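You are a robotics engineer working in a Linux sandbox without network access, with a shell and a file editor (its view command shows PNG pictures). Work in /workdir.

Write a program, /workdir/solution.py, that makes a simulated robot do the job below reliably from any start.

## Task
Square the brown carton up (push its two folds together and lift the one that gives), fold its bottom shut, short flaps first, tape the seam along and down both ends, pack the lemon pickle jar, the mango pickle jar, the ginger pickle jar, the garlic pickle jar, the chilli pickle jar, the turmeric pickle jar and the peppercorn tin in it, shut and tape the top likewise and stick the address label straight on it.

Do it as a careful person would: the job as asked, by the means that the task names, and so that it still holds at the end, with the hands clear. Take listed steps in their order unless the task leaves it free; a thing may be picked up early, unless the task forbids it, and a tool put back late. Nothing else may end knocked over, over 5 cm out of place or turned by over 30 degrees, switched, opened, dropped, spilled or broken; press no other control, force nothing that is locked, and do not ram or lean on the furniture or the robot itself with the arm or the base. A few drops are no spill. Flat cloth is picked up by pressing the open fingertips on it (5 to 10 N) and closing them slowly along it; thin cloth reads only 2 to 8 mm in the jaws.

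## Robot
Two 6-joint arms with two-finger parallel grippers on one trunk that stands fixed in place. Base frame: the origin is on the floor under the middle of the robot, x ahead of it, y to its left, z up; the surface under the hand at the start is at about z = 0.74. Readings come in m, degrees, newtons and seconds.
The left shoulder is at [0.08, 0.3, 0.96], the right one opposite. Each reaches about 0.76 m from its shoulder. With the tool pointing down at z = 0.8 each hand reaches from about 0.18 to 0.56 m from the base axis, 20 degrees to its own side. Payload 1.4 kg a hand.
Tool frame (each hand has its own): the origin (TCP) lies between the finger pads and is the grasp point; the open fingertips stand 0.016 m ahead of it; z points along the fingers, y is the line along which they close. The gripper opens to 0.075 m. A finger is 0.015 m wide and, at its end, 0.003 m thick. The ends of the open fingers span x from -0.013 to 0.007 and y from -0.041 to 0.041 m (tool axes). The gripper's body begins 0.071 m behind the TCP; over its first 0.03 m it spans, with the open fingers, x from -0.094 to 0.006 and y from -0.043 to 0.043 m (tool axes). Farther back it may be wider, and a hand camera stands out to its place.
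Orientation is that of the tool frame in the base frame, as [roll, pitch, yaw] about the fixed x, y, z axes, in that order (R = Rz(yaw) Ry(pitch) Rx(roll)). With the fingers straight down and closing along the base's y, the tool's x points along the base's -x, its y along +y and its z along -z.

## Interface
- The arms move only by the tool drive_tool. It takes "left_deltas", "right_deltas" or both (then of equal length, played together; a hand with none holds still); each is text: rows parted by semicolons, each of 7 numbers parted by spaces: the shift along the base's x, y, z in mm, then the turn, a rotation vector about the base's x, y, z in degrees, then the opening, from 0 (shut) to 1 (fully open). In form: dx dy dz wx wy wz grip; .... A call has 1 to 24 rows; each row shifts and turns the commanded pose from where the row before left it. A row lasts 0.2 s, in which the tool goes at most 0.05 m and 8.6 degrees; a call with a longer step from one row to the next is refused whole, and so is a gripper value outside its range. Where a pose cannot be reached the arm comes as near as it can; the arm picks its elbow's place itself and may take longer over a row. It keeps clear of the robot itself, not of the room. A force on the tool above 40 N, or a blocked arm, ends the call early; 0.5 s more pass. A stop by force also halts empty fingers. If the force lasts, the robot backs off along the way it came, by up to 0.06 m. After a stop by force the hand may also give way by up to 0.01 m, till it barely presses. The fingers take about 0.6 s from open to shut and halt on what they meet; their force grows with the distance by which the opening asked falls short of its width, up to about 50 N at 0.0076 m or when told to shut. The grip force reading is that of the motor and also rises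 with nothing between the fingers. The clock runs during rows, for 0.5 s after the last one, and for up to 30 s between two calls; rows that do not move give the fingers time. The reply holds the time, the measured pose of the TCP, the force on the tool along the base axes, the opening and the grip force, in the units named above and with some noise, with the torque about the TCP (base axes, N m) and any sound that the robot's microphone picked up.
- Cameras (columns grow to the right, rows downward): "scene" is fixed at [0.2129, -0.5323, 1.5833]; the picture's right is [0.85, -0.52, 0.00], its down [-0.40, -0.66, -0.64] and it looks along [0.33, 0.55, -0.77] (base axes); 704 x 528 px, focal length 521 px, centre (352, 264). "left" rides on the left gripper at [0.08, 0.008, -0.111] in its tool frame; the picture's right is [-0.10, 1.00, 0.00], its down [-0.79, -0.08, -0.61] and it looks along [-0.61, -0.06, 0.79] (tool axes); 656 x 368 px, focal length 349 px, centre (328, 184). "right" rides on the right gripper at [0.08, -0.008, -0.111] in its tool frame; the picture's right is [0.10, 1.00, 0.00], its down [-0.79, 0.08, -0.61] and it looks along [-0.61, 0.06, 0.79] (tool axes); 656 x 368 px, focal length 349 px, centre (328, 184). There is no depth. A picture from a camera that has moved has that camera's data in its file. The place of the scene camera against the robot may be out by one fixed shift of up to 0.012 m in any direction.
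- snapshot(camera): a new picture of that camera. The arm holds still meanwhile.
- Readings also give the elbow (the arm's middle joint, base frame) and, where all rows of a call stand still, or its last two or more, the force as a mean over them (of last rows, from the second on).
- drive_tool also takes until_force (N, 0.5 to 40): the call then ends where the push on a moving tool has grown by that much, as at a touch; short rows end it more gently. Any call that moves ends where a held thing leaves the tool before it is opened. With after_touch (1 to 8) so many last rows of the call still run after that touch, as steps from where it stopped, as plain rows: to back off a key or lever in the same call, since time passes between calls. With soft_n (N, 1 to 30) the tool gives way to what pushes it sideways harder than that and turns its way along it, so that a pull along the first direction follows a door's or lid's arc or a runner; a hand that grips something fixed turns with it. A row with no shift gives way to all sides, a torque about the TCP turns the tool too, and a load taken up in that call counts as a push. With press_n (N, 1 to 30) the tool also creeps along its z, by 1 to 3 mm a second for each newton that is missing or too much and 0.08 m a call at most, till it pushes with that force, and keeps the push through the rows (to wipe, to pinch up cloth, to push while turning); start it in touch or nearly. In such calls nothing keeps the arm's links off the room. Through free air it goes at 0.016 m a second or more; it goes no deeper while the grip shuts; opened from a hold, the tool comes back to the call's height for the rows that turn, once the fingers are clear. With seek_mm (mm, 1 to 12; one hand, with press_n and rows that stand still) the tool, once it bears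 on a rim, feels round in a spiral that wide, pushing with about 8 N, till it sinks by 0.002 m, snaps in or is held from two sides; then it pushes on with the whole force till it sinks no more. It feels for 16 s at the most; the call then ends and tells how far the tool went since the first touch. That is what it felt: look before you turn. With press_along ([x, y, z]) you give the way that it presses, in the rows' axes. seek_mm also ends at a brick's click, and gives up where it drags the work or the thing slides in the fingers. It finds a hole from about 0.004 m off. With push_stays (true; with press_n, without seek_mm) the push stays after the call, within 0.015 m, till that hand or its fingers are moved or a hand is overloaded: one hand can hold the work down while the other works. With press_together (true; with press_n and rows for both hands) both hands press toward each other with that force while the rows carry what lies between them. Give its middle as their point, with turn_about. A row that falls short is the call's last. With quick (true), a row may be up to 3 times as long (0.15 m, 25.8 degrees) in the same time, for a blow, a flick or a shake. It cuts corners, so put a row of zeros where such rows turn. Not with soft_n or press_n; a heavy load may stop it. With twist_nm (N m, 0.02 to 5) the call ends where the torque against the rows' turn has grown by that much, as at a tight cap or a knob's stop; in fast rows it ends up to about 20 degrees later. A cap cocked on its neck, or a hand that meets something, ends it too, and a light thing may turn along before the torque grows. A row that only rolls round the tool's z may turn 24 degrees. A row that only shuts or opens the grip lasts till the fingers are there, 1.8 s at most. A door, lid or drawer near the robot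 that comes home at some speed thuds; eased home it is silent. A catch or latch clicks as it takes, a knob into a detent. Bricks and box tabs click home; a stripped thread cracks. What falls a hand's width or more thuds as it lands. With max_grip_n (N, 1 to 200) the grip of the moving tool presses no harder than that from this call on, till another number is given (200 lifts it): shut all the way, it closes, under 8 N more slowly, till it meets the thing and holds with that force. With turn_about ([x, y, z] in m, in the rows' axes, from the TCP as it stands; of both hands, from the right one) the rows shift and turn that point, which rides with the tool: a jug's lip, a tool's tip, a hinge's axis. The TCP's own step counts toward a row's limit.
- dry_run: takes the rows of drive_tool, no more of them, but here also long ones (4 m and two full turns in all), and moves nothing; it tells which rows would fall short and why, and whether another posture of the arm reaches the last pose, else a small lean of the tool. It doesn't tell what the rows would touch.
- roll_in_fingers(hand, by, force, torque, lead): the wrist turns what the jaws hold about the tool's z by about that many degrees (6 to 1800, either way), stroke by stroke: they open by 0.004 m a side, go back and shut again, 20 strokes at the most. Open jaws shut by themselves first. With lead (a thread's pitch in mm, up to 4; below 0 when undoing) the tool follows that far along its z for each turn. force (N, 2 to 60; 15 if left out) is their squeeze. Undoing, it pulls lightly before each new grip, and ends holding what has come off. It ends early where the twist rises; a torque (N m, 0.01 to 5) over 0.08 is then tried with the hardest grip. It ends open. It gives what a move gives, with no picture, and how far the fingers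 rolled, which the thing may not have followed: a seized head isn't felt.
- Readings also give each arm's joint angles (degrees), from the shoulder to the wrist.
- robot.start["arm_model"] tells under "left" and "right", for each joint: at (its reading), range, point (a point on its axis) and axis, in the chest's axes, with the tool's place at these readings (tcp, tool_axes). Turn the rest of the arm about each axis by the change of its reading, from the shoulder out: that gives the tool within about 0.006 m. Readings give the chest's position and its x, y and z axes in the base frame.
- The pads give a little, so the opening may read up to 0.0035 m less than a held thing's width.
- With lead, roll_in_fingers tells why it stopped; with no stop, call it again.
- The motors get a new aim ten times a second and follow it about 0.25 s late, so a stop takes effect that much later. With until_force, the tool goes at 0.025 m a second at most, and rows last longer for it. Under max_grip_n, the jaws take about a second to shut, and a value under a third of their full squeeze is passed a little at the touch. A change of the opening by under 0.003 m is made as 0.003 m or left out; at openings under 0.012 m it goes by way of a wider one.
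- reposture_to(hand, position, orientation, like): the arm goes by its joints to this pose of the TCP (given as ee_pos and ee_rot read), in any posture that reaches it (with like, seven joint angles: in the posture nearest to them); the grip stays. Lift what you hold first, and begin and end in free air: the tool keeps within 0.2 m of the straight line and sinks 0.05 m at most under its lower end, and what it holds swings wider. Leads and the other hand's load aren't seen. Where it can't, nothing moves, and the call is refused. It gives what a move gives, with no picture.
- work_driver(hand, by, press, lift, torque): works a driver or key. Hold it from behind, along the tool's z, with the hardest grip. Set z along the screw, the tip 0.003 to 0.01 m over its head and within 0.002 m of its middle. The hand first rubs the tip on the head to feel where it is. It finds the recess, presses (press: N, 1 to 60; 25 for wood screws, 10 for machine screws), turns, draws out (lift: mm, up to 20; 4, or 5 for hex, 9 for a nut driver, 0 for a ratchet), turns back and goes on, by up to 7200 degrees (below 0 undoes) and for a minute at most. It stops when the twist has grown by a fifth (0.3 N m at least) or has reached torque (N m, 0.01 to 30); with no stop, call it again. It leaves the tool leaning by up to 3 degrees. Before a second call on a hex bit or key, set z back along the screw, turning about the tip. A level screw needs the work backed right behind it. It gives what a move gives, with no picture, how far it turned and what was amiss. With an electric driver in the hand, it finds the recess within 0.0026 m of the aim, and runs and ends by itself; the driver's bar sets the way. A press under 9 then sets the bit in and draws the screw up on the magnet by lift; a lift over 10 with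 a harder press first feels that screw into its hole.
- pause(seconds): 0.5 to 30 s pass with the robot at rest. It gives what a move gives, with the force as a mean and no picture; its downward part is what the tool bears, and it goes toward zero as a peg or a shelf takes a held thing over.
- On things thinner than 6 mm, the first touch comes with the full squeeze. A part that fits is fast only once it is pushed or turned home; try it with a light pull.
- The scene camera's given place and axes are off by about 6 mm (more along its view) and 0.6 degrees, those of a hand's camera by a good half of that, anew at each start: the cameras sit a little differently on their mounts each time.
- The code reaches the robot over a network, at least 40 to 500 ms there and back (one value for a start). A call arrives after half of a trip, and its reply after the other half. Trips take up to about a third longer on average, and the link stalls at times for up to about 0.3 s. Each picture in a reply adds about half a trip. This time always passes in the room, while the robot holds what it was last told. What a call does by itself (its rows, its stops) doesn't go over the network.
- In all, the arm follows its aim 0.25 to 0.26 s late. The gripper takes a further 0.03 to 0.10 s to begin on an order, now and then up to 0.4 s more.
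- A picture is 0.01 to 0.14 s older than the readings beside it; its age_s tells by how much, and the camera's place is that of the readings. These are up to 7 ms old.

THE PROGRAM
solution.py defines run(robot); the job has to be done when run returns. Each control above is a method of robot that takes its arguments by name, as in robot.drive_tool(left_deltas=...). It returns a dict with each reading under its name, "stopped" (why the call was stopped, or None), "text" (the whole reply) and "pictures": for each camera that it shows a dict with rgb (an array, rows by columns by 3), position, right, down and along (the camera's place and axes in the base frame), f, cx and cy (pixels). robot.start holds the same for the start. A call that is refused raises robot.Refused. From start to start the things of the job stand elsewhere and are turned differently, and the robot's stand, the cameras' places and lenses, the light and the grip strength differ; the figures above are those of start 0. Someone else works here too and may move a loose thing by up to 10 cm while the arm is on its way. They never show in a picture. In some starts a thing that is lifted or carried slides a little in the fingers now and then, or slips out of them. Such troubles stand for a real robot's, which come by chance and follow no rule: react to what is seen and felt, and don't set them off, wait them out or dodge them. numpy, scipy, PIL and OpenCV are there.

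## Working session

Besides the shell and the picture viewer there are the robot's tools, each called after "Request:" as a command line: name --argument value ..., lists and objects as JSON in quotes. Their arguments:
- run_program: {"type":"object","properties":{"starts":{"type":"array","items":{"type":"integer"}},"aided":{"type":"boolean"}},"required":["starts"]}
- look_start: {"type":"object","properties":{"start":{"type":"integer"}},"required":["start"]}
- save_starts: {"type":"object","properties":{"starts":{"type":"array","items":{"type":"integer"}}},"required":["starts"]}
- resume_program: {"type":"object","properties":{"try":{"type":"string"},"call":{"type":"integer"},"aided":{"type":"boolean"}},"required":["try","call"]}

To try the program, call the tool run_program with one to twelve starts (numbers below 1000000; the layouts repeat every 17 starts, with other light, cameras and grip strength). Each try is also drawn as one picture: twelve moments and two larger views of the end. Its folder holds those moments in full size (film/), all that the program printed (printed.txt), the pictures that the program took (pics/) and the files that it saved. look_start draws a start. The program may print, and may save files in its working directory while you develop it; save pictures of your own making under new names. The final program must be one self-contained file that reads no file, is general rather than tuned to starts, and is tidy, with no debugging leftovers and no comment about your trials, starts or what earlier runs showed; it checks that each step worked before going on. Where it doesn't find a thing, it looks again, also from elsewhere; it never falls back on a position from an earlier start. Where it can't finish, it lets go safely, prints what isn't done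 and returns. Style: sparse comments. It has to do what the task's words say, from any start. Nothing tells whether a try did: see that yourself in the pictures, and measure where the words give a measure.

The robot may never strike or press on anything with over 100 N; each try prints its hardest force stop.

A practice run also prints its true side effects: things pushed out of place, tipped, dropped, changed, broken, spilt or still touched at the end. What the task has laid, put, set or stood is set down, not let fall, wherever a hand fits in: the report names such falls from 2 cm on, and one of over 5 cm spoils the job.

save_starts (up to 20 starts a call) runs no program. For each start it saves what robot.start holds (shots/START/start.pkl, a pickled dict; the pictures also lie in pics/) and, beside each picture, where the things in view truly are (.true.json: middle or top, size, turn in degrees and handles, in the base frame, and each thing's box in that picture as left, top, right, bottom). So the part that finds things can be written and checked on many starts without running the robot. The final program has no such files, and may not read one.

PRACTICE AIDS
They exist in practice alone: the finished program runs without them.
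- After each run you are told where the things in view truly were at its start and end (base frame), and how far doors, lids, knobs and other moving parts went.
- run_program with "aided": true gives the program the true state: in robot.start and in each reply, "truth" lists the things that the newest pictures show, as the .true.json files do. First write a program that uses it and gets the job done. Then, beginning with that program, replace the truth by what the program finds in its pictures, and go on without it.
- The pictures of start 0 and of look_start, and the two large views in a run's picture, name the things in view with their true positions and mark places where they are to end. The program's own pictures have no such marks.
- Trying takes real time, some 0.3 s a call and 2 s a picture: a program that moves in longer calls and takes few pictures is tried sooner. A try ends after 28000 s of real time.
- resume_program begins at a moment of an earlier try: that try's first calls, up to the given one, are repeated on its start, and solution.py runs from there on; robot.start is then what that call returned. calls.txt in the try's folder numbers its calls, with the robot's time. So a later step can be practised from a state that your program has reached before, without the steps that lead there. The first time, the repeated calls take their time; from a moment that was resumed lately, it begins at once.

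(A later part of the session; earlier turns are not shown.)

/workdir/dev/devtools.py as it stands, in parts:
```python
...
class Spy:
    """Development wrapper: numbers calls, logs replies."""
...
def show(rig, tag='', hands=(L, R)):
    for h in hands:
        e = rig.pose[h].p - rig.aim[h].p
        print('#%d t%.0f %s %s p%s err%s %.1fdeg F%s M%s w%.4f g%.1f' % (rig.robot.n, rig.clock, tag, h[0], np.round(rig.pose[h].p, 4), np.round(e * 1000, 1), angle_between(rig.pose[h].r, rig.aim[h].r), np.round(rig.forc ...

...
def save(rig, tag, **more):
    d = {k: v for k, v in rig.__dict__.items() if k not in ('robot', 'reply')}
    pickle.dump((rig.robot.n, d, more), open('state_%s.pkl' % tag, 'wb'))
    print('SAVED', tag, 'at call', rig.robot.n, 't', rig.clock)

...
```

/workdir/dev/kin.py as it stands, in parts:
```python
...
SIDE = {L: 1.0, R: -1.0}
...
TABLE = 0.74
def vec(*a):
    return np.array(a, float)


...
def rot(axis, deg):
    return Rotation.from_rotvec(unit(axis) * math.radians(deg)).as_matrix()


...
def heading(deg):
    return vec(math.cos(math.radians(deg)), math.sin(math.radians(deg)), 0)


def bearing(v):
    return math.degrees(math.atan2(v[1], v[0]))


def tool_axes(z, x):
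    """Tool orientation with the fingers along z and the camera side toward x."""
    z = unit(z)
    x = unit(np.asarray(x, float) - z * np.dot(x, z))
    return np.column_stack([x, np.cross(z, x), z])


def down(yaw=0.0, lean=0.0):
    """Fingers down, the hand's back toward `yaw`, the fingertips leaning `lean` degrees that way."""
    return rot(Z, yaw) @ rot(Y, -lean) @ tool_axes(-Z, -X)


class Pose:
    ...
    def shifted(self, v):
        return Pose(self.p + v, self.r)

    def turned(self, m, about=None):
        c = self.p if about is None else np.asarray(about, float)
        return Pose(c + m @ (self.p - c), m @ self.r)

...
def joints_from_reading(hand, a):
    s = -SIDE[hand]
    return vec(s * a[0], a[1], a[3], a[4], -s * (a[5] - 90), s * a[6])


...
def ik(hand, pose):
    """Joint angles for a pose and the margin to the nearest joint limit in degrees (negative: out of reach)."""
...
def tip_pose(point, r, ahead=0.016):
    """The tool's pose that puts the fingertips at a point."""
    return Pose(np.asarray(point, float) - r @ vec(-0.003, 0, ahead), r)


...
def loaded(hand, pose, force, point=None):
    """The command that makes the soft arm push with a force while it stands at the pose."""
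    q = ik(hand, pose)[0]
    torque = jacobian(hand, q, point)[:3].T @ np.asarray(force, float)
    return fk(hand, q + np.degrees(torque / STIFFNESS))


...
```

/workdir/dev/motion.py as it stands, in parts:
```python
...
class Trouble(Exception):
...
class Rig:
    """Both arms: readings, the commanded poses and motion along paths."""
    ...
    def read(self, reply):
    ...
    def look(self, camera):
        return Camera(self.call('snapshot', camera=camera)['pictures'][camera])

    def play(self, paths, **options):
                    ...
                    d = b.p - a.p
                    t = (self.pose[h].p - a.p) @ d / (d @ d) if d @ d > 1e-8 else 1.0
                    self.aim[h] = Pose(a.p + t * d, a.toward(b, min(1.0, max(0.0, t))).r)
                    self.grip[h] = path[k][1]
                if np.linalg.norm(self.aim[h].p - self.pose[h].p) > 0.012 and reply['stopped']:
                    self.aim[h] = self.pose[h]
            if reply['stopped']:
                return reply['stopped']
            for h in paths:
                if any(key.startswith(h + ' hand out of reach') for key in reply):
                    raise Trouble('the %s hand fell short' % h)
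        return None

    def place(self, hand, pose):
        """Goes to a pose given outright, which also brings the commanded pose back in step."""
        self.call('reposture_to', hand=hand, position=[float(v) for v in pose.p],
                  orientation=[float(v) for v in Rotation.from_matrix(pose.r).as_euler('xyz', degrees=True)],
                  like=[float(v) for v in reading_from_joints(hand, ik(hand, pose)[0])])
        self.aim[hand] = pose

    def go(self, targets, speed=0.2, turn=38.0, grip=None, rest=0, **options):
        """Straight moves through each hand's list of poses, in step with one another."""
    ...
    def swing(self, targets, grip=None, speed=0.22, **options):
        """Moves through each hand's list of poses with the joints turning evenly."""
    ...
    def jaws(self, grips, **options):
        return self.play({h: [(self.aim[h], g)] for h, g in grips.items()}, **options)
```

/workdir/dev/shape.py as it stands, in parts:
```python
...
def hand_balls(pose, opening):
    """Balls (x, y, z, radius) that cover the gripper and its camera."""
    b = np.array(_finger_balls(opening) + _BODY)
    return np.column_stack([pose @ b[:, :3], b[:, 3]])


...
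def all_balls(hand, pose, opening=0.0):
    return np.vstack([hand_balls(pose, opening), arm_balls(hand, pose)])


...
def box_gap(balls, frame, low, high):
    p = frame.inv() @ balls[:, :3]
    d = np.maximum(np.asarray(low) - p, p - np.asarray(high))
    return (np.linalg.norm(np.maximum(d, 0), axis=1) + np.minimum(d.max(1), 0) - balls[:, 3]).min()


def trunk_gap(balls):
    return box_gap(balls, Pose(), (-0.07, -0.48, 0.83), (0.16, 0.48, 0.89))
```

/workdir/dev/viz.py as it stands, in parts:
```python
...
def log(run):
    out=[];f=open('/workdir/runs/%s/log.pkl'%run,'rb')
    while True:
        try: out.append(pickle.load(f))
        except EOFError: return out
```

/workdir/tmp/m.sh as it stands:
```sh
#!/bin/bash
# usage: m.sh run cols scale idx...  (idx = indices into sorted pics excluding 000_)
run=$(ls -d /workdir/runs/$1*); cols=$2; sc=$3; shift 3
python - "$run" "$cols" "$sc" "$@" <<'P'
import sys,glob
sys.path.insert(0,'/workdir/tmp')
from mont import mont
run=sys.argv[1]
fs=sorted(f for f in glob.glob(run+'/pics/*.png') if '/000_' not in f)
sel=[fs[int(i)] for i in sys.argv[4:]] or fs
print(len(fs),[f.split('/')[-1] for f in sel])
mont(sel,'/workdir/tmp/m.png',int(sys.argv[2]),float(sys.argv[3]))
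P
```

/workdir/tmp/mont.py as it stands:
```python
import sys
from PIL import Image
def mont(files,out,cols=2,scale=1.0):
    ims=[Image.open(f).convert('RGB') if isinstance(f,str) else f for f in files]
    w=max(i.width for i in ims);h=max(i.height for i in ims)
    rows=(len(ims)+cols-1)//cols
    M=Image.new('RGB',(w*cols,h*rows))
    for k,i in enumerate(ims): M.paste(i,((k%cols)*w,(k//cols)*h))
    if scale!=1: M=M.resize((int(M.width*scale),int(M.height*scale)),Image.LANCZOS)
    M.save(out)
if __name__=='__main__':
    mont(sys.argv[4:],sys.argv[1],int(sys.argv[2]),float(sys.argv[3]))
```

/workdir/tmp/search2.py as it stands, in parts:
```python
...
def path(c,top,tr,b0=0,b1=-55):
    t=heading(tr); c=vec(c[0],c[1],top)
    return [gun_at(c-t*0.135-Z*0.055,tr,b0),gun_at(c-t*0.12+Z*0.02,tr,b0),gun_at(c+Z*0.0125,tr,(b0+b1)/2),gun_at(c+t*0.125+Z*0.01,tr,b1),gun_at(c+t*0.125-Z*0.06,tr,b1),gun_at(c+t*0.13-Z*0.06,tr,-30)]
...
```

View /workdir/tmp/m.png

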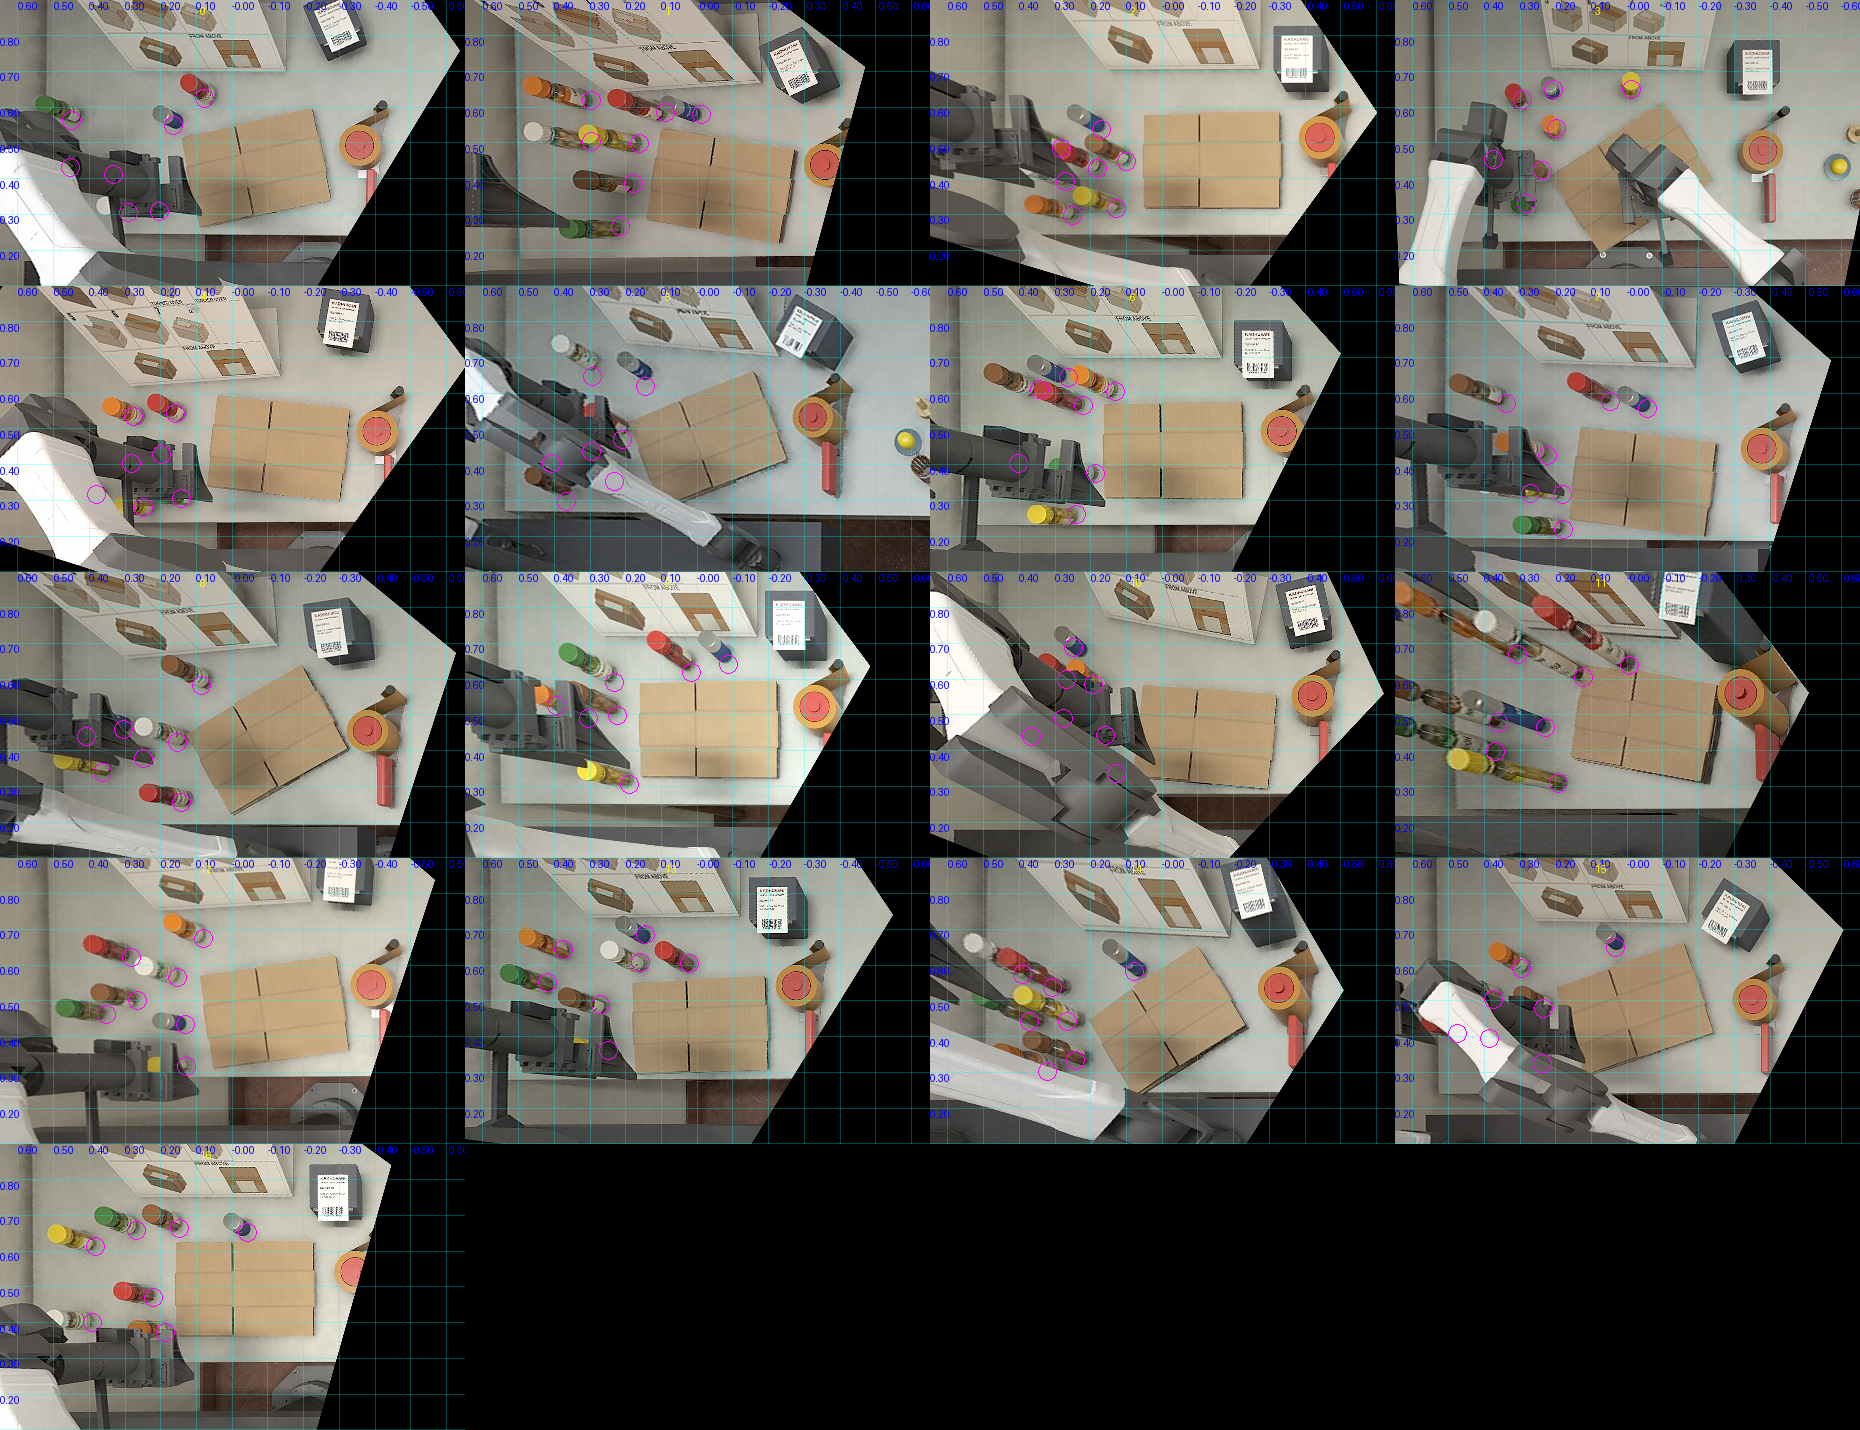

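```bash
cd /workdir; tail -n 12 runs/019_start6/printed.txt | cut -c1-220; ls runs/019_start6/*.pkl; cat > dev/box.py <<'P'
from kin import *
HALF_L, HALF_W, WALL, FLAP = 0.11, 0.08, 0.096, 0.08


def hand_axes(toward, lean, spin=0.0):
    return down(toward, lean) @ rot(Z, spin)


def tipped(tube, spot, n=9, bend=17.0, skew=40.0):
    """The left tool's poses that stand the lying tube (x along its axis) on its far end at the spot."""
    hinge = vec(-WALL / 2, 0.01, HALF_W - 0.002)
    flat = Pose(hinge + vec(-0.058, 0, 0), tool_axes(heading(-skew), heading(90 - skew)))
    bent = flat.turned(rot(Y, bend), hinge)
    y0, y1 = bearing(tube.r[:, 0]), bearing(spot.r[:, 0]) - 90
    out = []
    for t in np.linspace(0, 1, n + 1):
        a = math.radians(90 * t)
        p = tube.p + (spot.p - tube.p) * t
        p[2] = TABLE + (FLAP + WALL / 2) * math.sin(a) + HALF_W * math.cos(a) + (0.012 if t else 0)
        last = Pose(p, rot(Z, y0 + (y1 - y0) * t) @ rot(Y, 90 * t))
        out.append(last @ bent)
    last = last.shifted(-0.014 * Z)
    return tube @ flat.turned(rot(Y, bend)), out, [last @ bent, last @ flat]


def on_flap(box, out, angle, reach, along=0.0, off=0.003):
    """A point on a flap's outer face; `out` is its wall's normal in the box's frame, whose origin is the rim's middle."""
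    out = np.asarray(out, float)
    a = math.radians(angle)
    hinge = out * (HALF_L - 0.002) - 0.004 * Z if out[0] else out * (HALF_W - 0.002)
    return box @ (hinge + reach * (Z * math.cos(a) - out * math.sin(a)) + off * (out * math.cos(a) + Z * math.sin(a)) + along * np.abs(np.cross(Z, out)))
P
cat > tmp/chk1.py <<'P'
import sys; sys.path.insert(0,'/workdir/dev')
from box import *; from shape import *
np.set_printoptions(precision=3,suppress=True,linewidth=170)
tube=Pose((0.435,0.02,0.82)); 
for seam in (90,105,120):
  spot=Pose((0.44,-0.05,0.916),rot(Z,seam))
  for skew in (40,50):
    a,b,c=tipped(tube,spot,skew=skew)
    print(seam,skew,[round(ik(L,p)[1]) for p in [a]+b+c],round(min(trunk_gap(all_balls(L,p,0.075)[:-7]) for p in [a.shifted(-0.05*a.r[:,2]),a]+b),3), ik(L,a)[0].round(), ik(L,c[-1])[0].round())
  for h,out in ((L,X),(R,-X)):
    for ang in (0,45,90,140):
        best=[]
        for lean in (15,20,25,30,35,45,55):
            for dpsi in (0,15,30,45):
                psi=(seam-180+dpsi) if h==L else seam-dpsi
                r=hand_axes(psi,lean,SIDE[h]*dpsi)
                p=tip_pose(on_flap(spot,out,ang,0.055),r); B=hand_balls(p,0)
                g=min(box_gap(B,spot,(-0.11,s*0.078-0.002,-0.1),(0.11,s*0.078+0.002,0.08)) for s in (1,-1))
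                best.append((round(min(ik(h,p)[1],g*1000,25)),lean,dpsi,round(ik(h,p)[1]),round(g*1000)))
        print(seam,h,ang,sorted(best)[::-1][:4])
P
python tmp/chk1.py
```

```text
th100 walls [95.7] [0.435, 0.034, 0.743] -93.0 1 bb=0.0 bt=0.0 lb=0.0 lt=0.0 rb=-0.0 rt=-0.0
left off walls [95.9] [0.432, 0.033, 0.742] -91.0 0 bb=0.0 bt=0.0 fb=0.0 lb=0.0 rb=-0.0 rt=-0.0
SAVED 100 at call 39 t 49.4
#40 t52 th125 r p[0.4261 0.0588 0.904 ] err[ 2.6  7.  19. ] 3.1deg F[-3.3 -3.1  2.5] M[-0.11  0.08  0.06] w0.0750 g0.0
th125 walls [125.4] [0.432, 0.033, 0.742] -91.0 0 bb=0.0 bt=0.0 rb=-0.0 rt=-0.0
#42 t55 th145 r p[0.4397 0.0791 0.8841] err[ 16.2 -12.   36.3] 4.4deg F[-4.9 -9.2  8.1] M[-0.28  0.04  0.01] w0.0750 g0.1
th145 walls [135.0] [0.431, 0.027, 0.742] -92.0 0 bb=0.0 bt=-0.8 rb=-0.0 rt=-0.0
SAVED 145 at call 44 t 54.9
#45 t59 th100 r p[ 0.4262 -0.0056  0.9269] err[2.7 6.6 4.3] 1.4deg F[3.3 4.  3.7] M[-0.15  0.04 -0.04] w0.0750 g0.0
th100 walls [103.5] [0.425, 0.025, 0.742] -93.0 0 bb=0.0 bt=-0.8 lb=0.0 rb=-0.0 rt=-0.0
free walls [85.2] [0.425, 0.025, 0.742] -93.0 0 bb=0.0 bt=-0.8 fb=0.4 lb=0.0 lt=1.3 rb=-0.0 rt=-0.0
rest walls [85.1] [0.425, 0.025, 0.742] -93.0 0 bb=0.0 bt=-0.8 fb=0.4 lb=0.0 lt=1.3 rb=-0.0 rt=-0.0
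runs/019_start6/log.pkl
runs/019_start6/state_100.pkl
runs/019_start6/state_145.pkl
90 40 [9, 13, 25, 41, 58, 61, 39, 14, -9, -29, -48, -45, -12] 0.011 [-59.  20. 163. -79.  17.  75.] [-30.  64.  14.  79. -34.  53.]
90 50 [1, 9, 21, 36, 52, 61, 51, 26, 4, -15, -33, -31, 1] 0.013 [-52.  22. 166. -87.   1.  77.] [-28.  56.  31.  63. -43.  51.]
90 left 0 [(25, 55, 45, 50, 27), (25, 55, 30, 56, 41), (25, 55, 15, 46, 56), (25, 55, 0, 36, 69)]
90 left 45 [(25, 55, 15, 49, 29), (25, 55, 0, 39, 49), (25, 45, 15, 55, 30), (25, 45, 0, 39, 48)]
90 left 90 [(25, 55, 0, 40, 31), (25, 45, 0, 47, 31), (25, 35, 0, 34, 30), (25, 30, 0, 28, 31)]
90 left 140 [(25, 55, 0, 39, 30), (25, 45, 0, 48, 30), (25, 35, 0, 45, 30), (25, 30, 0, 40, 30)]
90 right 0 [(25, 55, 45, 44, 27), (25, 55, 30, 47, 41), (25, 55, 15, 37, 56), (25, 45, 45, 52, 34)]
90 right 45 [(25, 55, 15, 40, 29), (25, 55, 0, 32, 49), (25, 45, 15, 47, 30), (25, 45, 0, 28, 48)]
90 right 90 [(25, 55, 0, 34, 31), (25, 45, 0, 38, 31), (25, 35, 0, 33, 30), (25, 30, 0, 30, 31)]
90 right 140 [(25, 55, 0, 34, 30), (25, 45, 0, 44, 30), (25, 35, 0, 40, 30), (25, 30, 0, 38, 30)]
105 40 [9, 13, 26, 42, 58, 64, 42, 21, 3, -11, -23, -20, 6] 0.011 [-59.  20. 163. -79.  17.  75.] [-30.  48.  43.  58. -27.  38.]
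105 50 [1, 9, 22, 36, 52, 66, 56, 36, 19, 6, -5, -2, 23] 0.013 [-52.  22. 166. -87.   1.  77.] [-28.  38.  65.  38. -34.  35.]
105 left 0 [(25, 55, 45, 48, 27), (25, 55, 30, 48, 41), (25, 55, 15, 53, 56), (25, 55, 0, 46, 69)]
105 left 45 [(25, 55, 15, 56, 29), (25, 55, 0, 50, 49), (25, 45, 15, 66, 30), (25, 45, 0, 56, 48)]
105 left 90 [(25, 55, 0, 51, 31), (25, 45, 0, 58, 31), (25, 35, 0, 50, 30), (25, 30, 0, 42, 31)]
105 left 140 [(25, 55, 0, 50, 30), (25, 45, 0, 57, 30), (25, 35, 0, 59, 30), (25, 30, 0, 52, 30)]
105 right 0 [(25, 55, 45, 36, 27), (25, 55, 30, 29, 41), (25, 45, 45, 34, 34), (25, 45, 30, 28, 45)]
105 right 45 [(25, 55, 15, 27, 29), (25, 45, 15, 27, 30), (25, 30, 30, 32, 30), (25, 25, 45, 35, 29)]
105 right 90 [(23, 20, 15, 23, 24), (20, 25, 15, 26, 20), (20, 15, 30, 25, 20), (20, 15, 15, 20, 27)]
105 right 140 [(23, 35, 0, 23, 30), (23, 30, 0, 23, 30), (23, 25, 0, 23, 30), (23, 20, 0, 23, 30)]
120 40 [9, 13, 27, 43, 60, 64, 43, 26, 13, 6, 2, 5, 23] 0.011 [-59.  20. 163. -79.  17.  75.] [-30.  36.  64.  43. -18.  23.]
120 50 [1, 9, 22, 37, 52, 67, 59, 43, 32, 25, 22, 26, 42] 0.013 [-52.  22. 166. -87.   1.  77.] [-29.  28.  82.  24. -23.  21.]
120 left 0 [(25, 55, 45, 52, 27), (25, 55, 30, 47, 41), (25, 55, 15, 46, 56), (25, 55, 0, 50, 69)]
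120 left 45 [(25, 55, 15, 51, 29), (25, 55, 0, 55, 49), (25, 45, 15, 64, 30), (25, 45, 0, 66, 48)]
120 left 90 [(25, 55, 0, 54, 31), (25, 45, 0, 66, 31), (25, 35, 0, 58, 30), (25, 30, 0, 49, 31)]
120 left 140 [(25, 55, 0, 45, 30), (25, 45, 0, 56, 30), (25, 35, 0, 68, 30), (25, 30, 0, 60, 30)]
120 right 0 [(16, 55, 45, 16, 27), (16, 30, 45, 16, 44), (16, 25, 45, 16, 48), (15, 45, 45, 15, 34)]
120 right 45 [(22, 30, 45, 22, 23), (22, 25, 45, 22, 29), (21, 20, 45, 21, 36), (18, 30, 30, 18, 30)]
120 right 90 [(19, 15, 30, 19, 20), (15, 35, 15, 15, 15), (15, 30, 15, 15, 17), (15, 20, 30, 23, 15)]
120 right 140 [(21, 15, 15, 21, 23), (20, 20, 15, 20, 20), (17, 25, 15, 18, 17), (16, 15, 30, 23, 16)]
```

```bash
cd /workdir; sed -i 's/hinge = vec(-WALL \/ 2, 0.01,/hinge = vec(-WALL \/ 2, 0.03,/; s/bend=17.0, skew=40.0/bend=20.0, skew=45.0/' dev/box.py
cat >> dev/devtools.py <<'P'

_PIV = {'front bottom': (0, -0.078, -0.048), 'back bottom': (0, 0.078, -0.048), 'left bottom': (0.108, 0, -0.044), 'right bottom': (-0.108, 0, -0.044),
        'front top': (0, -0.078, 0.048), 'back top': (0, 0.078, 0.048), 'left top': (0.108, 0, 0.044), 'right top': (-0.108, 0, 0.044)}

def true_box(spy):
    """Carton frame: x toward the left wall, y toward the back wall, z toward the top."""
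    a, b = [], []
    for k, p in _PIV.items():
        t = spy.seen.get('brown carton %s flap' % k)
        if t: a.append(p); b.append(t['pivot'])
    a, b = np.array(a), np.array(b)
    if len(a) < 3: return None
    r = Rotation.align_vectors(b - b.mean(0), a - a.mean(0))[0].as_matrix()
    return Pose(b.mean(0) - r @ a.mean(0), r)

def true_rim(spy):
    """Frame at the middle of the upper rim, x along the seam to the left."""
    f = true_box(spy)
    u = f.r[:, 0] * np.sign(f.r[1, 0])
    return Pose(f.p + Z * 0.048, rot(Z, bearing(u)))

def bx(g, tag, cam='scene'):
    g.look(cam); s = g.robot.seen; f = true_box(g.robot)
    w = [t['now'] if 'back' not in n else round(180 - t['now'], 1) for n, t in s.items() if 'wall' in n][:1]
    print('#%d' % g.robot.n, tag, 'walls', w, f and 'c%s u%.0f tilt%.0f' % (np.round(f.p, 3), bearing(f.r[:, 0]), math.degrees(math.acos(min(1, max(-1, f.r[2, 2]))))), ' '.join('%s=%.0f' % (n.split()[2][0] + n.split()[3][0], t['now']) for n, t in sorted(s.items()) if 'flap' in n), [n for n in s if 'tape' in n and 'gun' not in n] or '')
P
cat > solution.py <<'P'
import sys; sys.path.insert(0,'/workdir/dev')
from motion import *
from box import *
from devtools import *
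def run(robot):
    g=Rig(Spy(robot,50))
    g.place(L,g.pose[L]); g.place(R,tip_pose(vec(0.33,-0.3,0.95),down(0,10)))
    bx(g,'start'); f=true_box(g.robot); print(f)
    tube=Pose(f.p,rot(Z,bearing(f.r[:,2])))
    spot=Pose((0.42,-0.01,0.916),rot(Z,110))
    a,b,c=tipped(tube,spot)
    print([round(ik(L,p)[1]) for p in [a]+b+c])
    back=a.shifted(-0.05*a.r[:,2])
    g.swing({L:back.shifted((0.02,0.05,0.08))},grip={L:0.9}); g.go({L:back},rest=1); bx(g,'back',L)
    g.go({L:a},speed=0.1,rest=1); bx(g,'at'); show(g,'at',[L])
    g.go({L:b[0]},grip={L:0},speed=0.03,rest=2); bx(g,'shut'); show(g,'shut',[L]); save(g,'shut')
    g.go({L:b[1:5]},speed=0.12,turn=25); bx(g,'half')
    g.go({L:b[5:]},speed=0.12,turn=25,rest=1); bx(g,'up')
    g.go({L:c},speed=0.08,turn=25,rest=1); bx(g,'down')
    g.jaws({L:0.5}); g.go({L:c[-1].shifted(-0.06*c[-1].r[:,2])}); bx(g,'free'); save(g,'up')
    box=true_rim(g.robot); print(box)
    seam=bearing(box.r[:,0])
    def pose(h,ang,F=0):
        out=X*SIDE[h]
        lean=np.interp(ang,[0,45,90,140],[45,38,25,18]); d=np.interp(ang,[0,45,90,140],[30,25,15,10])
        r=hand_axes(seam-180+d if h==L else seam-d,lean,SIDE[h]*d)
        p=tip_pose(on_flap(box,out,ang,0.055),r)
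        n=box.r@(out*math.cos(math.radians(ang))+Z*math.sin(math.radians(ang)))
        return loaded(h,p,-n*F)
    print([[round(ik(h,pose(h,a))[1]) for a in (-25,0,45,90,140)] for h in (L,R)])
    g.swing({h:pose(h,-25).shifted(Z*0.06) for h in (L,R)},grip={L:0,R:0})
    g.go({h:pose(h,-25) for h in (L,R)}); bx(g,'pre'); save(g,'pre')
    last=-25
    for ang in (30,60,90,115,140):
        g.go({h:[pose(h,a,min(2.5,max(0,a)*0.05)) for a in np.linspace(last,ang,4)[1:]] for h in (L,R)},speed=0.08,rest=1); last=ang
        bx(g,'fold %d'%ang); print('   F',np.round(g.force[L],1),np.round(g.force[R],1))
    g.go({h:pose(h,140).shifted(Z*0.15) for h in (L,R)},speed=0.1); bx(g,'free'); bx(g,'free'); save(g,'short')
P
```

```text
(no output)
```

Request:
resume_program --try "019_start6" --call 50 --aided true

```text
start 6: the program crashed; ended at 80 s after 4 calls; force stops 0; side effects: pc mango on the floor; pc mango was dropped, not set down; picture: runs/024_start6/film.png
truly, at the start (base frame, m): brown carton middle [0.435, 0.03, 0.742], turned -90.0 degrees; lemon pickle jar middle [0.26, 0.24, 0.775], turned -124.0 degrees; brown carton inside top [0.393, 0.03, 0.823], turned -90.0 degrees; mango pickle jar middle [0.376, 0.186, 0.775], turned -51.0 degrees; ginger pickle jar middle [0.609, 0.344, 0.775], turned -44.0 degrees; garlic pickle jar middle [0.402, 0.403, 0.775], turned 85.0 degrees; chilli pickle jar middle [0.565, 0.22, 0.775], turned 149.0 degrees; turmeric pickle jar middle [0.604, 0.131, 0.775], turned -24.0 degrees; peppercorn tin middle [0.643, 0.263, 0.766], turned 78.0 degrees; address label middle [0.65, -0.31, 0.815], turned -90.0 degrees; brown carton back bottom flap middle [0.346, -0.13, 0.751], turned to 0.0 degrees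 (shut 90.0, open 0.0); brown carton front bottom flap middle [0.346, 0.03, 0.742], turned to 0.0 degrees (shut 90.0, open 0.0); brown carton left bottom flap middle [0.35, 0.06, 0.748], turned to 0.0 degrees (shut 90.0, open 0.0); brown carton right bottom flap middle [0.35, -0.16, 0.745], turned to -0.0 degrees (shut 90.0, open 0.0); brown carton back wall middle [0.435, -0.13, 0.751], turned to 178.0 degrees (shut 90.0, open 0.0); brown carton left wall middle [0.435, 0.06, 0.748], turned to 2.0 degrees (shut 90.0, open 0.0)
truly, at the end (base frame, m): brown carton middle [0.425, 0.025, 0.742], turned -93.0 degrees; mango pickle jar middle [0.23, 0.473, 0.025], turned -90.0 degrees; ginger pickle jar middle [0.609, 0.344, 0.775], turned -44.0 degrees; garlic pickle jar middle [0.402, 0.403, 0.775], turned 85.0 degrees; chilli pickle jar middle [0.565, 0.22, 0.775], turned 149.0 degrees; turmeric pickle jar middle [0.604, 0.131, 0.775], turned -24.0 degrees; peppercorn tin middle [0.643, 0.263, 0.766], turned 78.0 degrees; address label middle [0.65, -0.31, 0.815], turned -90.0 degrees; brown carton back bottom flap middle [0.336, 0.016, 0.905], turned to 0.0 degrees (shut 90.0, open 0.0); brown carton left bottom flap middle [0.346, 0.134, 0.824], turned to 0.0 degrees (shut 90.0, open 0.0); brown carton back wall middle [0.425, 0.011, 0.905], turned to 94.9 degrees (shut 90.0, open 0.0); brown carton left wall middle [0.431, 0.13, 0.824], turned to 85.1 degrees (shut 90.0, open 0.0); red tape gun middle [0.433, -0.371, 0.769], turned 0.0 degrees; brown carton right bottom flap middle [0.334, -0.089, 0.823], turned to -0.0 degrees (shut 90.0, open 0.0); brown carton back top flap middle [0.513, 0.007, 0.905], turned to -0.8 degrees (shut 90.0, open 0.0); brown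 carton right wall middle [0.419, -0.094, 0.823], turned to 85.1 degrees (shut 90.0, open 0.0)
truly, parts that move: brown carton back bottom flap turns from 90 (shut) to 0 (open) degrees: 0 at the start, 0 to 0 on the way, 0 at the end; brown carton front bottom flap turns from 90 (shut) to 0 (open) degrees: 0 at the start, 0 to 0 on the way, 0 at the end; brown carton left bottom flap turns from 90 (shut) to 0 (open) degrees: 0 at the start, 0 to 0 on the way, 0 at the end; brown carton right bottom flap turns from 90 (shut) to 0 (open) degrees: -0 at the start, -0 to -0 on the way, -0 at the end; brown carton back wall turns from 90 (shut) to 0 (open) degrees: 178 at the start, 94.9 to 178 on the way, 94.9 at the end; brown carton left wall turns from 90 (shut) to 0 (open) degrees: 2 at the start, 2 to 85.1 on the way, 85.1 at the end; brown carton right wall turns from 90 (shut) to 0 (open) degrees: 85.1 at the start, 85.1 to 85.1 on the way, 85.1 at the end; brown carton right top flap turns from 90 (shut) to 0 (open) degrees: -0 at the start, -0 to -0 on the way, -0 at the end
#53 start walls [85.1] c[0.425 0.018 0.824] u87 tilt91 bb=0 lb=0 lt=1 rb=-0 
Pose([0.4246 0.0178 0.8238], z[ 0.999 -0.044 -0.011] x[0.044 0.999 0.015])
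[5, 6, 21, 36, 52, 65, 53, 40, 26, 16, 8, 12, 41]
Traceback (most recent call last):
  File "solution.py", line 14, in run
    g.swing({L:back.shifted((0.02,0.05,0.08))},grip={L:0.9}); g.go({L:back},rest=1); bx(g,'back',L)
                                                              ~~~~^^^^^^^^^^^^^^^^^
  File "/workdir/dev/motion.py", line 121, in go
    return self.play(paths, **options)
           ~~~~~~~~~^^^^^^^^^^^^^^^^^^
  File "/workdir/dev/motion.py", line 70, in play
    raise Trouble('the %s hand cannot reach %s %s' % (h, pose, np.round(q)))
motion.Trouble: the left hand cannot reach Pose([0.295  0.1059 0.9406], z[ 0.633 -0.735 -0.242] x[ 0.695  0.677 -0.242]) [-46. -27. 178. -47.  -3.  76.]
```

```bash
cd /workdir; sed -i 's/bend=20.0, skew=45.0/bend=26.0, skew=48.0/' dev/box.py
sed -i 's/back=a.shifted(-0.05\*a.r\[:,2\])/back=a.shifted(vec(-0.05,-0.05,0.005))/; s/back.shifted((0.02,0.05,0.08))/back.shifted((0,0,0.09))/' solution.py
python - <<'P'
import sys; sys.path.insert(0,'/workdir/dev')
from box import *; from shape import *
a,b,c=tipped(Pose((0.425,0.018,0.824),rot(Z,-2.5)),Pose((0.42,-0.01,0.916),rot(Z,110)))
back=a.shifted(vec(-0.05,-0.05,0.005))
for p in (back.shifted((0,0,0.09)),back,a,b[0]): print(ik(L,p),trunk_gap(all_balls(L,p,0.075)[:-7]),trunk_gap(all_balls(L,p,0.075)[-5:]))
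print([round(ik(L,p)[1]) for p in b+c])
P
```

```text
(array([-66.6781396 , -21.07902841, 154.28025844, -25.71158871,
        12.572004  ,  66.15306764]), np.float64(20.7197415576278)) 0.0867644832281154 0.12011439474723333
(array([-66.6781396 ,   4.92433406, 164.97028573, -62.40497847,
        12.572004  ,  66.15306764]), np.float64(10.029714267721829)) 0.005246132533160287 0.030114394747233472
(array([-47.52381157,   4.58585608, 168.648404  , -66.08870875,
        -5.72915661,  71.84065445]), np.float64(6.351596000945619)) 0.04035899883858826 0.032968108259254614
(array([-46.36008025,  -3.95283244, 166.17027832, -55.034068  ,
        -6.84106057,  72.18616093]), np.float64(8.829721677063304)) 0.05864964770413114 0.05492448727096054
[9, 25, 41, 56, 61, 50, 35, 22, 12, 6, 9, 46]
```

Request:
resume_program --try "019_start6" --call 50 --aided true

```text
start 6: the program crashed; ended at 100 s after 17 calls; force stops 0; side effects: pc mango on the floor; pc mango was dropped, not set down; picture: runs/025_start6/film.png
truly, at the start (base frame, m): brown carton middle [0.435, 0.03, 0.742], turned -90.0 degrees; lemon pickle jar middle [0.26, 0.24, 0.775], turned -124.0 degrees; brown carton inside top [0.393, 0.03, 0.823], turned -90.0 degrees; mango pickle jar middle [0.376, 0.186, 0.775], turned -51.0 degrees; ginger pickle jar middle [0.609, 0.344, 0.775], turned -44.0 degrees; garlic pickle jar middle [0.402, 0.403, 0.775], turned 85.0 degrees; chilli pickle jar middle [0.565, 0.22, 0.775], turned 149.0 degrees; turmeric pickle jar middle [0.604, 0.131, 0.775], turned -24.0 degrees; peppercorn tin middle [0.643, 0.263, 0.766], turned 78.0 degrees; address label middle [0.65, -0.31, 0.815], turned -90.0 degrees; brown carton back bottom flap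 middle [0.346, -0.13, 0.751], turned to 0.0 degrees (shut 90.0, open 0.0); brown carton front bottom flap middle [0.346, 0.03, 0.742], turned to 0.0 degrees (shut 90.0, open 0.0); brown carton left bottom flap middle [0.35, 0.06, 0.748], turned to 0.0 degrees (shut 90.0, open 0.0); brown carton right bottom flap middle [0.35, -0.16, 0.745], turned to -0.0 degrees (shut 90.0, open 0.0); brown carton back wall middle [0.435, -0.13, 0.751], turned to 178.0 degrees (shut 90.0, open 0.0); brown carton left wall middle [0.435, 0.06, 0.748], turned to 2.0 degrees (shut 90.0, open 0.0)
truly, at the end (base frame, m): brown carton middle [0.328, -0.052, 0.869], turned -72.0 degrees; ginger pickle jar middle [0.609, 0.344, 0.775], turned -44.0 degrees; garlic pickle jar middle [0.402, 0.403, 0.775], turned 85.0 degrees; peppercorn tin middle [0.643, 0.263, 0.766], turned 78.0 degrees; address label middle [0.65, -0.31, 0.815], turned -90.0 degrees; brown carton back bottom flap middle [0.491, -0.038, 0.958], turned to 0.1 degrees (shut 90.0, open 0.0); brown carton back wall middle [0.491, -0.038, 0.869], turned to 103.7 degrees (shut 90.0, open 0.0); brown carton front bottom flap middle [0.328, -0.052, 0.958], turned to 0.4 degrees (shut 90.0, open 0.0); brown carton right bottom flap middle [0.443, -0.152, 0.954], turned to -0.0 degrees (shut 90.0, open 0.0); brown carton right wall middle [0.443, -0.151, 0.869], turned to 76.3 degrees (shut 90.0, open 0.0); brown carton back top flap middle [0.49, -0.039, 0.78], turned to 1.6 degrees (shut 90.0, open 0.0); brown carton left top flap middle [0.375, 0.061, 0.784], turned to 0.9 degrees (shut 90.0, open 0.0); red tape gun middle [0.433, -0.371, 0.769], turned 0.0 degrees; brown carton right top flap middle [0.443, -0.152, 0.784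], turned to -0.0 degrees (shut 90.0, open 0.0); brown carton front top flap middle [0.329, -0.051, 0.78], turned to 1.4 degrees (shut 90.0, open 0.0); carton leaflet middle [0.784, 0.03, 0.873], turned -90.0 degrees
truly, parts that move: brown carton back bottom flap turns from 90 (shut) to 0 (open) degrees: 0 at the start, -11.2 to 9 on the way, 0.1 at the end; brown carton front bottom flap turns from 90 (shut) to 0 (open) degrees: 0 at the start, 0 to 0.4 on the way, 0.4 at the end; brown carton left bottom flap turns from 90 (shut) to 0 (open) degrees: 0 at the start, 0 to 0 on the way, 0 at the end; brown carton right bottom flap turns from 90 (shut) to 0 (open) degrees: -0 at the start, -0 to -0 on the way, -0 at the end; brown carton back wall turns from 90 (shut) to 0 (open) degrees: 178 at the start, 94.9 to 178 on the way, 103.7 at the end; brown carton left wall turns from 90 (shut) to 0 (open) degrees: 2 at the start, 2 to 85.1 on the way, 67.7 at the end; brown carton right wall turns from 90 (shut) to 0 (open) degrees: 85.1 at the start, 66.4 to 85.1 on the way, 76.3 at the end; brown carton right top flap turns from 90 (shut) to 0 (open) degrees: -0 at the start, -0 to -0 on the way, -0 at the end
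#53 start walls [85.1] c[0.425 0.018 0.824] u87 tilt91 bb=0 lb=0 lt=1 rb=-0 
Pose([0.4246 0.0178 0.8238], z[ 0.999 -0.044 -0.011] x[0.044 0.999 0.015])
[6, 9, 25, 40, 56, 61, 50, 35, 22, 12, 6, 9, 46]
#56 back walls [67.7] c[ 0.424 -0.01   0.82 ] u86 tilt89 bb=0 bt=-1 fb=0 lb=0 rb=-0 rt=-0 
#58 at walls [67.7] c[ 0.424 -0.01   0.82 ] u86 tilt89 bb=0 bt=-1 fb=0 lb=0 rb=-0 rt=-0 
#58 t84 at l p[0.3199 0.0515 0.9002] err[-0.1 -0.9 -1.6] 0.7deg F[ 0.  -1.1 -0.4] M[0.05 0.06 0.05] w0.0670 g0.0
#60 shut walls [66.4] c[ 0.424 -0.01   0.841] u83 tilt98 bb=-11 bt=-1 fb=0 rb=-0 rt=-0 
#60 t87 shut l p[0.3266 0.0507 0.9292] err[ 0.7 -1.5  5.8] 1.9deg F[-1.  -1.  -2.7] M[-0.16 -0.22  0.05] w0.0028 g59.0
SAVED shut at call 60 t 86.6
#62 half walls [73.6] c[ 0.406 -0.021  0.894] u90 tilt145 bb=-6 bt=-1 fb=0 ft=2 lb=0 rb=-0 rt=-0 
#64 up walls [75.5] c[ 0.427 -0.04   0.884] u103 tilt168 bb=-6 bt=-1 fb=0 ft=1 lb=0 rb=-0 rt=-0 
#66 down walls [75.5] c[ 0.423 -0.041  0.877] u103 tilt174 bb=9 bt=6 fb=0 ft=1 lb=0 rb=-0 rt=-0 
  [67 drive_tool]  {'left hand out of reach, approached as far as the arm can': "row 1 (row 1: the arm can't take that pose from this posture; short by 0.0 m and 4.0 degrees)"}
Traceback (most recent call last):
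  File "solution.py", line 20, in run
    g.jaws({L:0.5}); g.go({L:c[-1].shifted(-0.06*c[-1].r[:,2])}); bx(g,'free'); save(g,'up')
    ~~~~~~^^^^^^^^^
  File "/workdir/dev/motion.py", line 139, in jaws
    return self.play({h: [(self.aim[h], g)] for h, g in grips.items()}, **options)
           ~~~~~~~~~^^^^^^^^^^^^^^^^^^^^^^^^^^^^^^^^^^^^^^^^^^^^^^^^^^^^^^^^^^^^^^
  File "/workdir/dev/motion.py", line 96, in play
    raise Trouble('the %s hand fell short' % h)
motion.Trouble: the left hand fell short
```

```bash
cd /workdir; bash tmp/m.sh 025 3 0.75 -7 -6 -5 -4 -3 -2 -1; python - <<'P'
import sys; sys.path.insert(0,'/workdir/dev')
from viz import *
for n,name,a,r in log('025_start6'):
    if 'clock' in r: print(n,name,np.round(joints_from_reading(L,r['left_joint angles'])),r['left_ee_pos'],r['left_wrist_force'])
P
```

```text
8 ['070_scene.png', '074_left.png', '076_scene.png', '078_scene.png', '080_scene.png', '082_scene.png', '084_scene.png']
51 reposture_to [ 13.  27.  85.  81. -43.  18.] [0.378, 0.2691, 0.9678] [-0.6, -0.1, 0.6]
52 reposture_to [ 13.  27.  85.  81. -43.  18.] [0.378, 0.2687, 0.9678] [0.7, -0.4, 0.3]
54 drive_tool [-67. -21. 154. -25.  13.  66.] [0.27, 0.0015, 0.9956] [0.6, -1.7, 2.0]
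55 drive_tool [-67.   4. 164. -61.  13.  66.] [0.2709, -0.0006, 0.9122] [-0.9, 0.0, 2.5]
57 drive_tool [-48.   5. 168. -65.  -5.  71.] [0.3199, 0.0515, 0.9002] [0.0, -1.1, -0.4]
59 drive_tool [-47.  -4. 166. -57.  -6.  72.] [0.3266, 0.0507, 0.9292] [-0.7, -1.0, -2.5]
61 drive_tool [-33.   0. 106.  27. -22.  50.] [0.4037, 0.0373, 1.0325] [-3.9, 0.8, -3.2]
63 drive_tool [-16.  49.  44.  68. -49.  34.] [0.5081, 0.0563, 0.9785] [-6.8, 0.5, -1.9]
65 drive_tool [-23.  24.  84.  35. -34.  34.] [0.4766, 0.0448, 0.9792] [3.3, -0.4, 5.9]
67 drive_tool [-23.  24.  84.  36. -35.  33.] [0.4724, 0.0444, 0.9808] [1.2, -1.1, 0.3]
```

View /workdir/tmp/m.png

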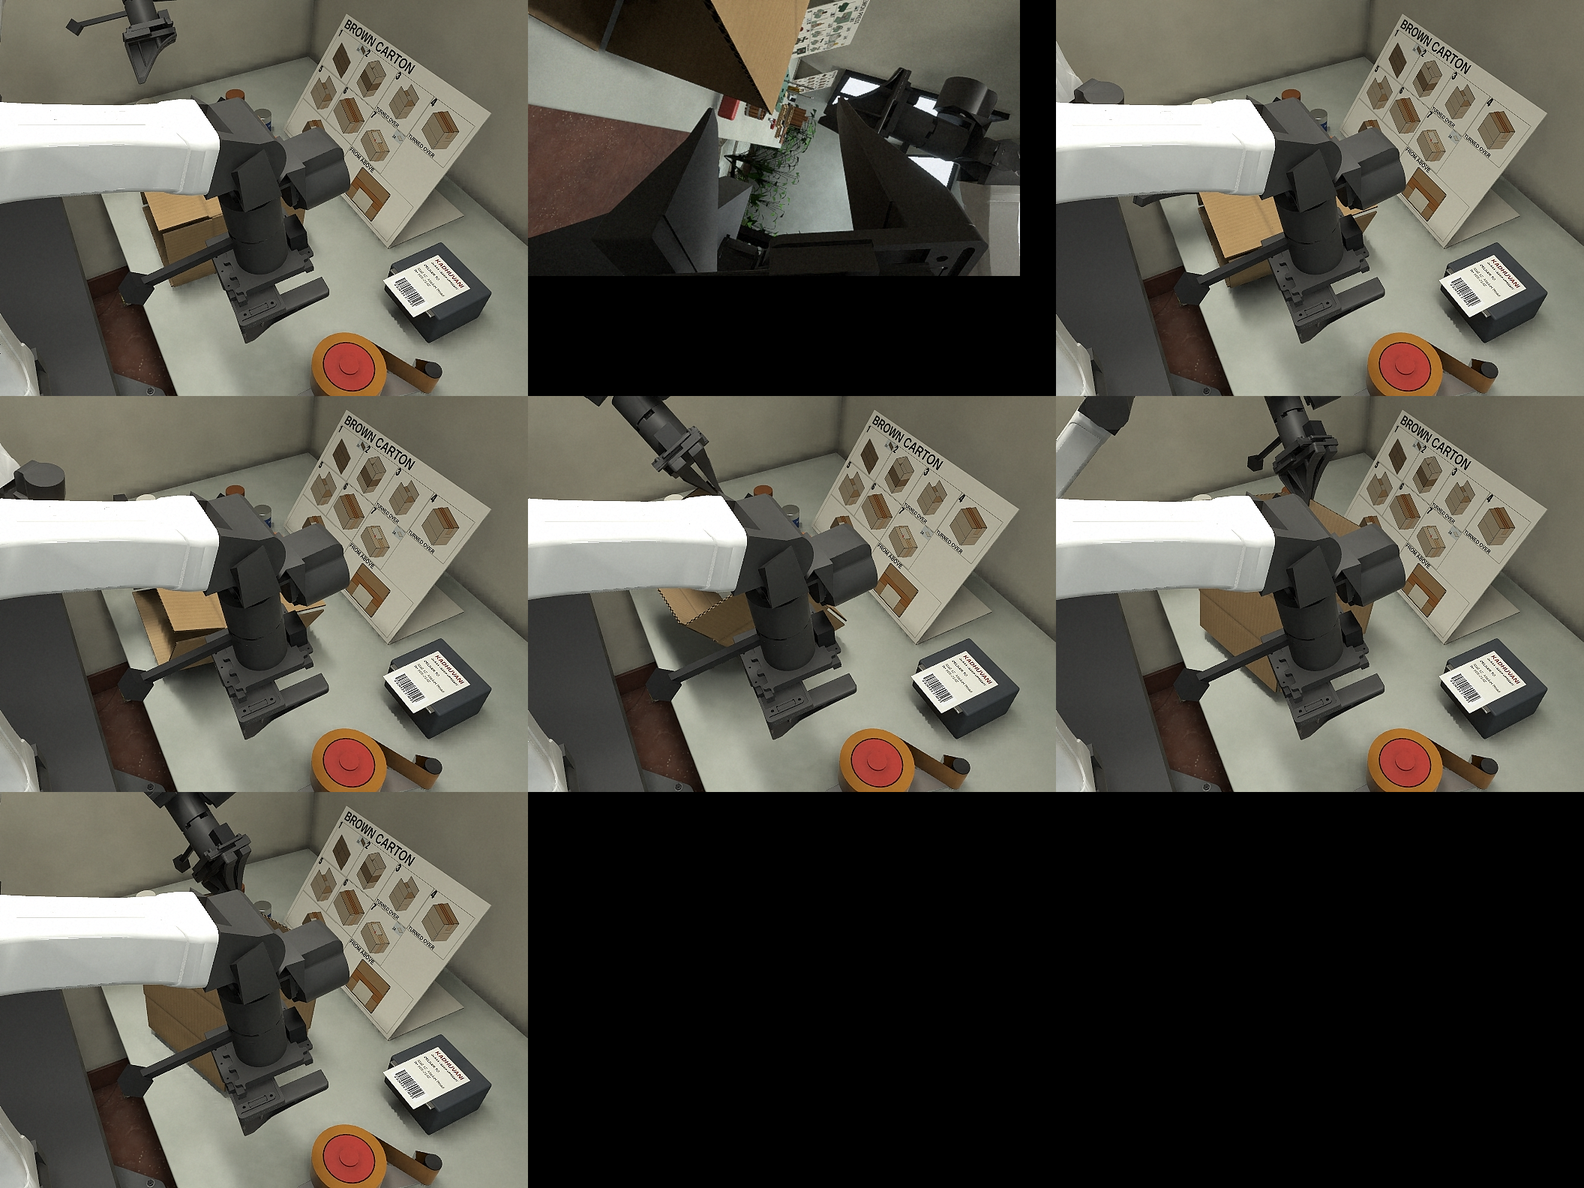

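```bash
cd /workdir; python - <<'P'
s=open('dev/motion.py').read()
old=s[s.index("            for h in paths:\n                if any(key"):s.index("        return None\n\n    def place")]
new='''            for key, text in reply.items():
                if 'hand out of reach' in key:
                    short = re.findall(r'short by ([\\d.]+) m and ([\\d.]+) deg', str(text))
                    if any(float(m) > 0.012 or float(deg) > 10 for m, deg in short):
                        raise Trouble(key)
'''
open('dev/motion.py','w').write(s.replace(old,new))
s=open('solution.py').read()
a=s.index('    g=Rig'); b=s.index('    box=true_rim')
s=s[:a]+'''    g=Rig(Spy(robot,67))
    g.go({L:g.pose[L].shifted(-0.07*g.pose[L].r[:,2])}); g.place(L,tip_pose(vec(0.35,0.22,1.0),down(-30,30))); g.place(R,tip_pose(vec(0.3,-0.45,0.9),down(0,10)))
    bx(g,'free'); save(g,'up')
'''+s[b:]
s=s.replace("    seam=bearing(box.r[:,0])","    box=Pose(box.p,rot(Z,112)); seam=112")
s=s.replace("g.swing({h:pose(h,-25).shifted(Z*0.06)","g.swing({h:pose(h,-25).shifted(Z*0.03+heading(seam)*SIDE[h]*0.03)")
open('solution.py','w').write(s)
P
```

```text
(no output)
```

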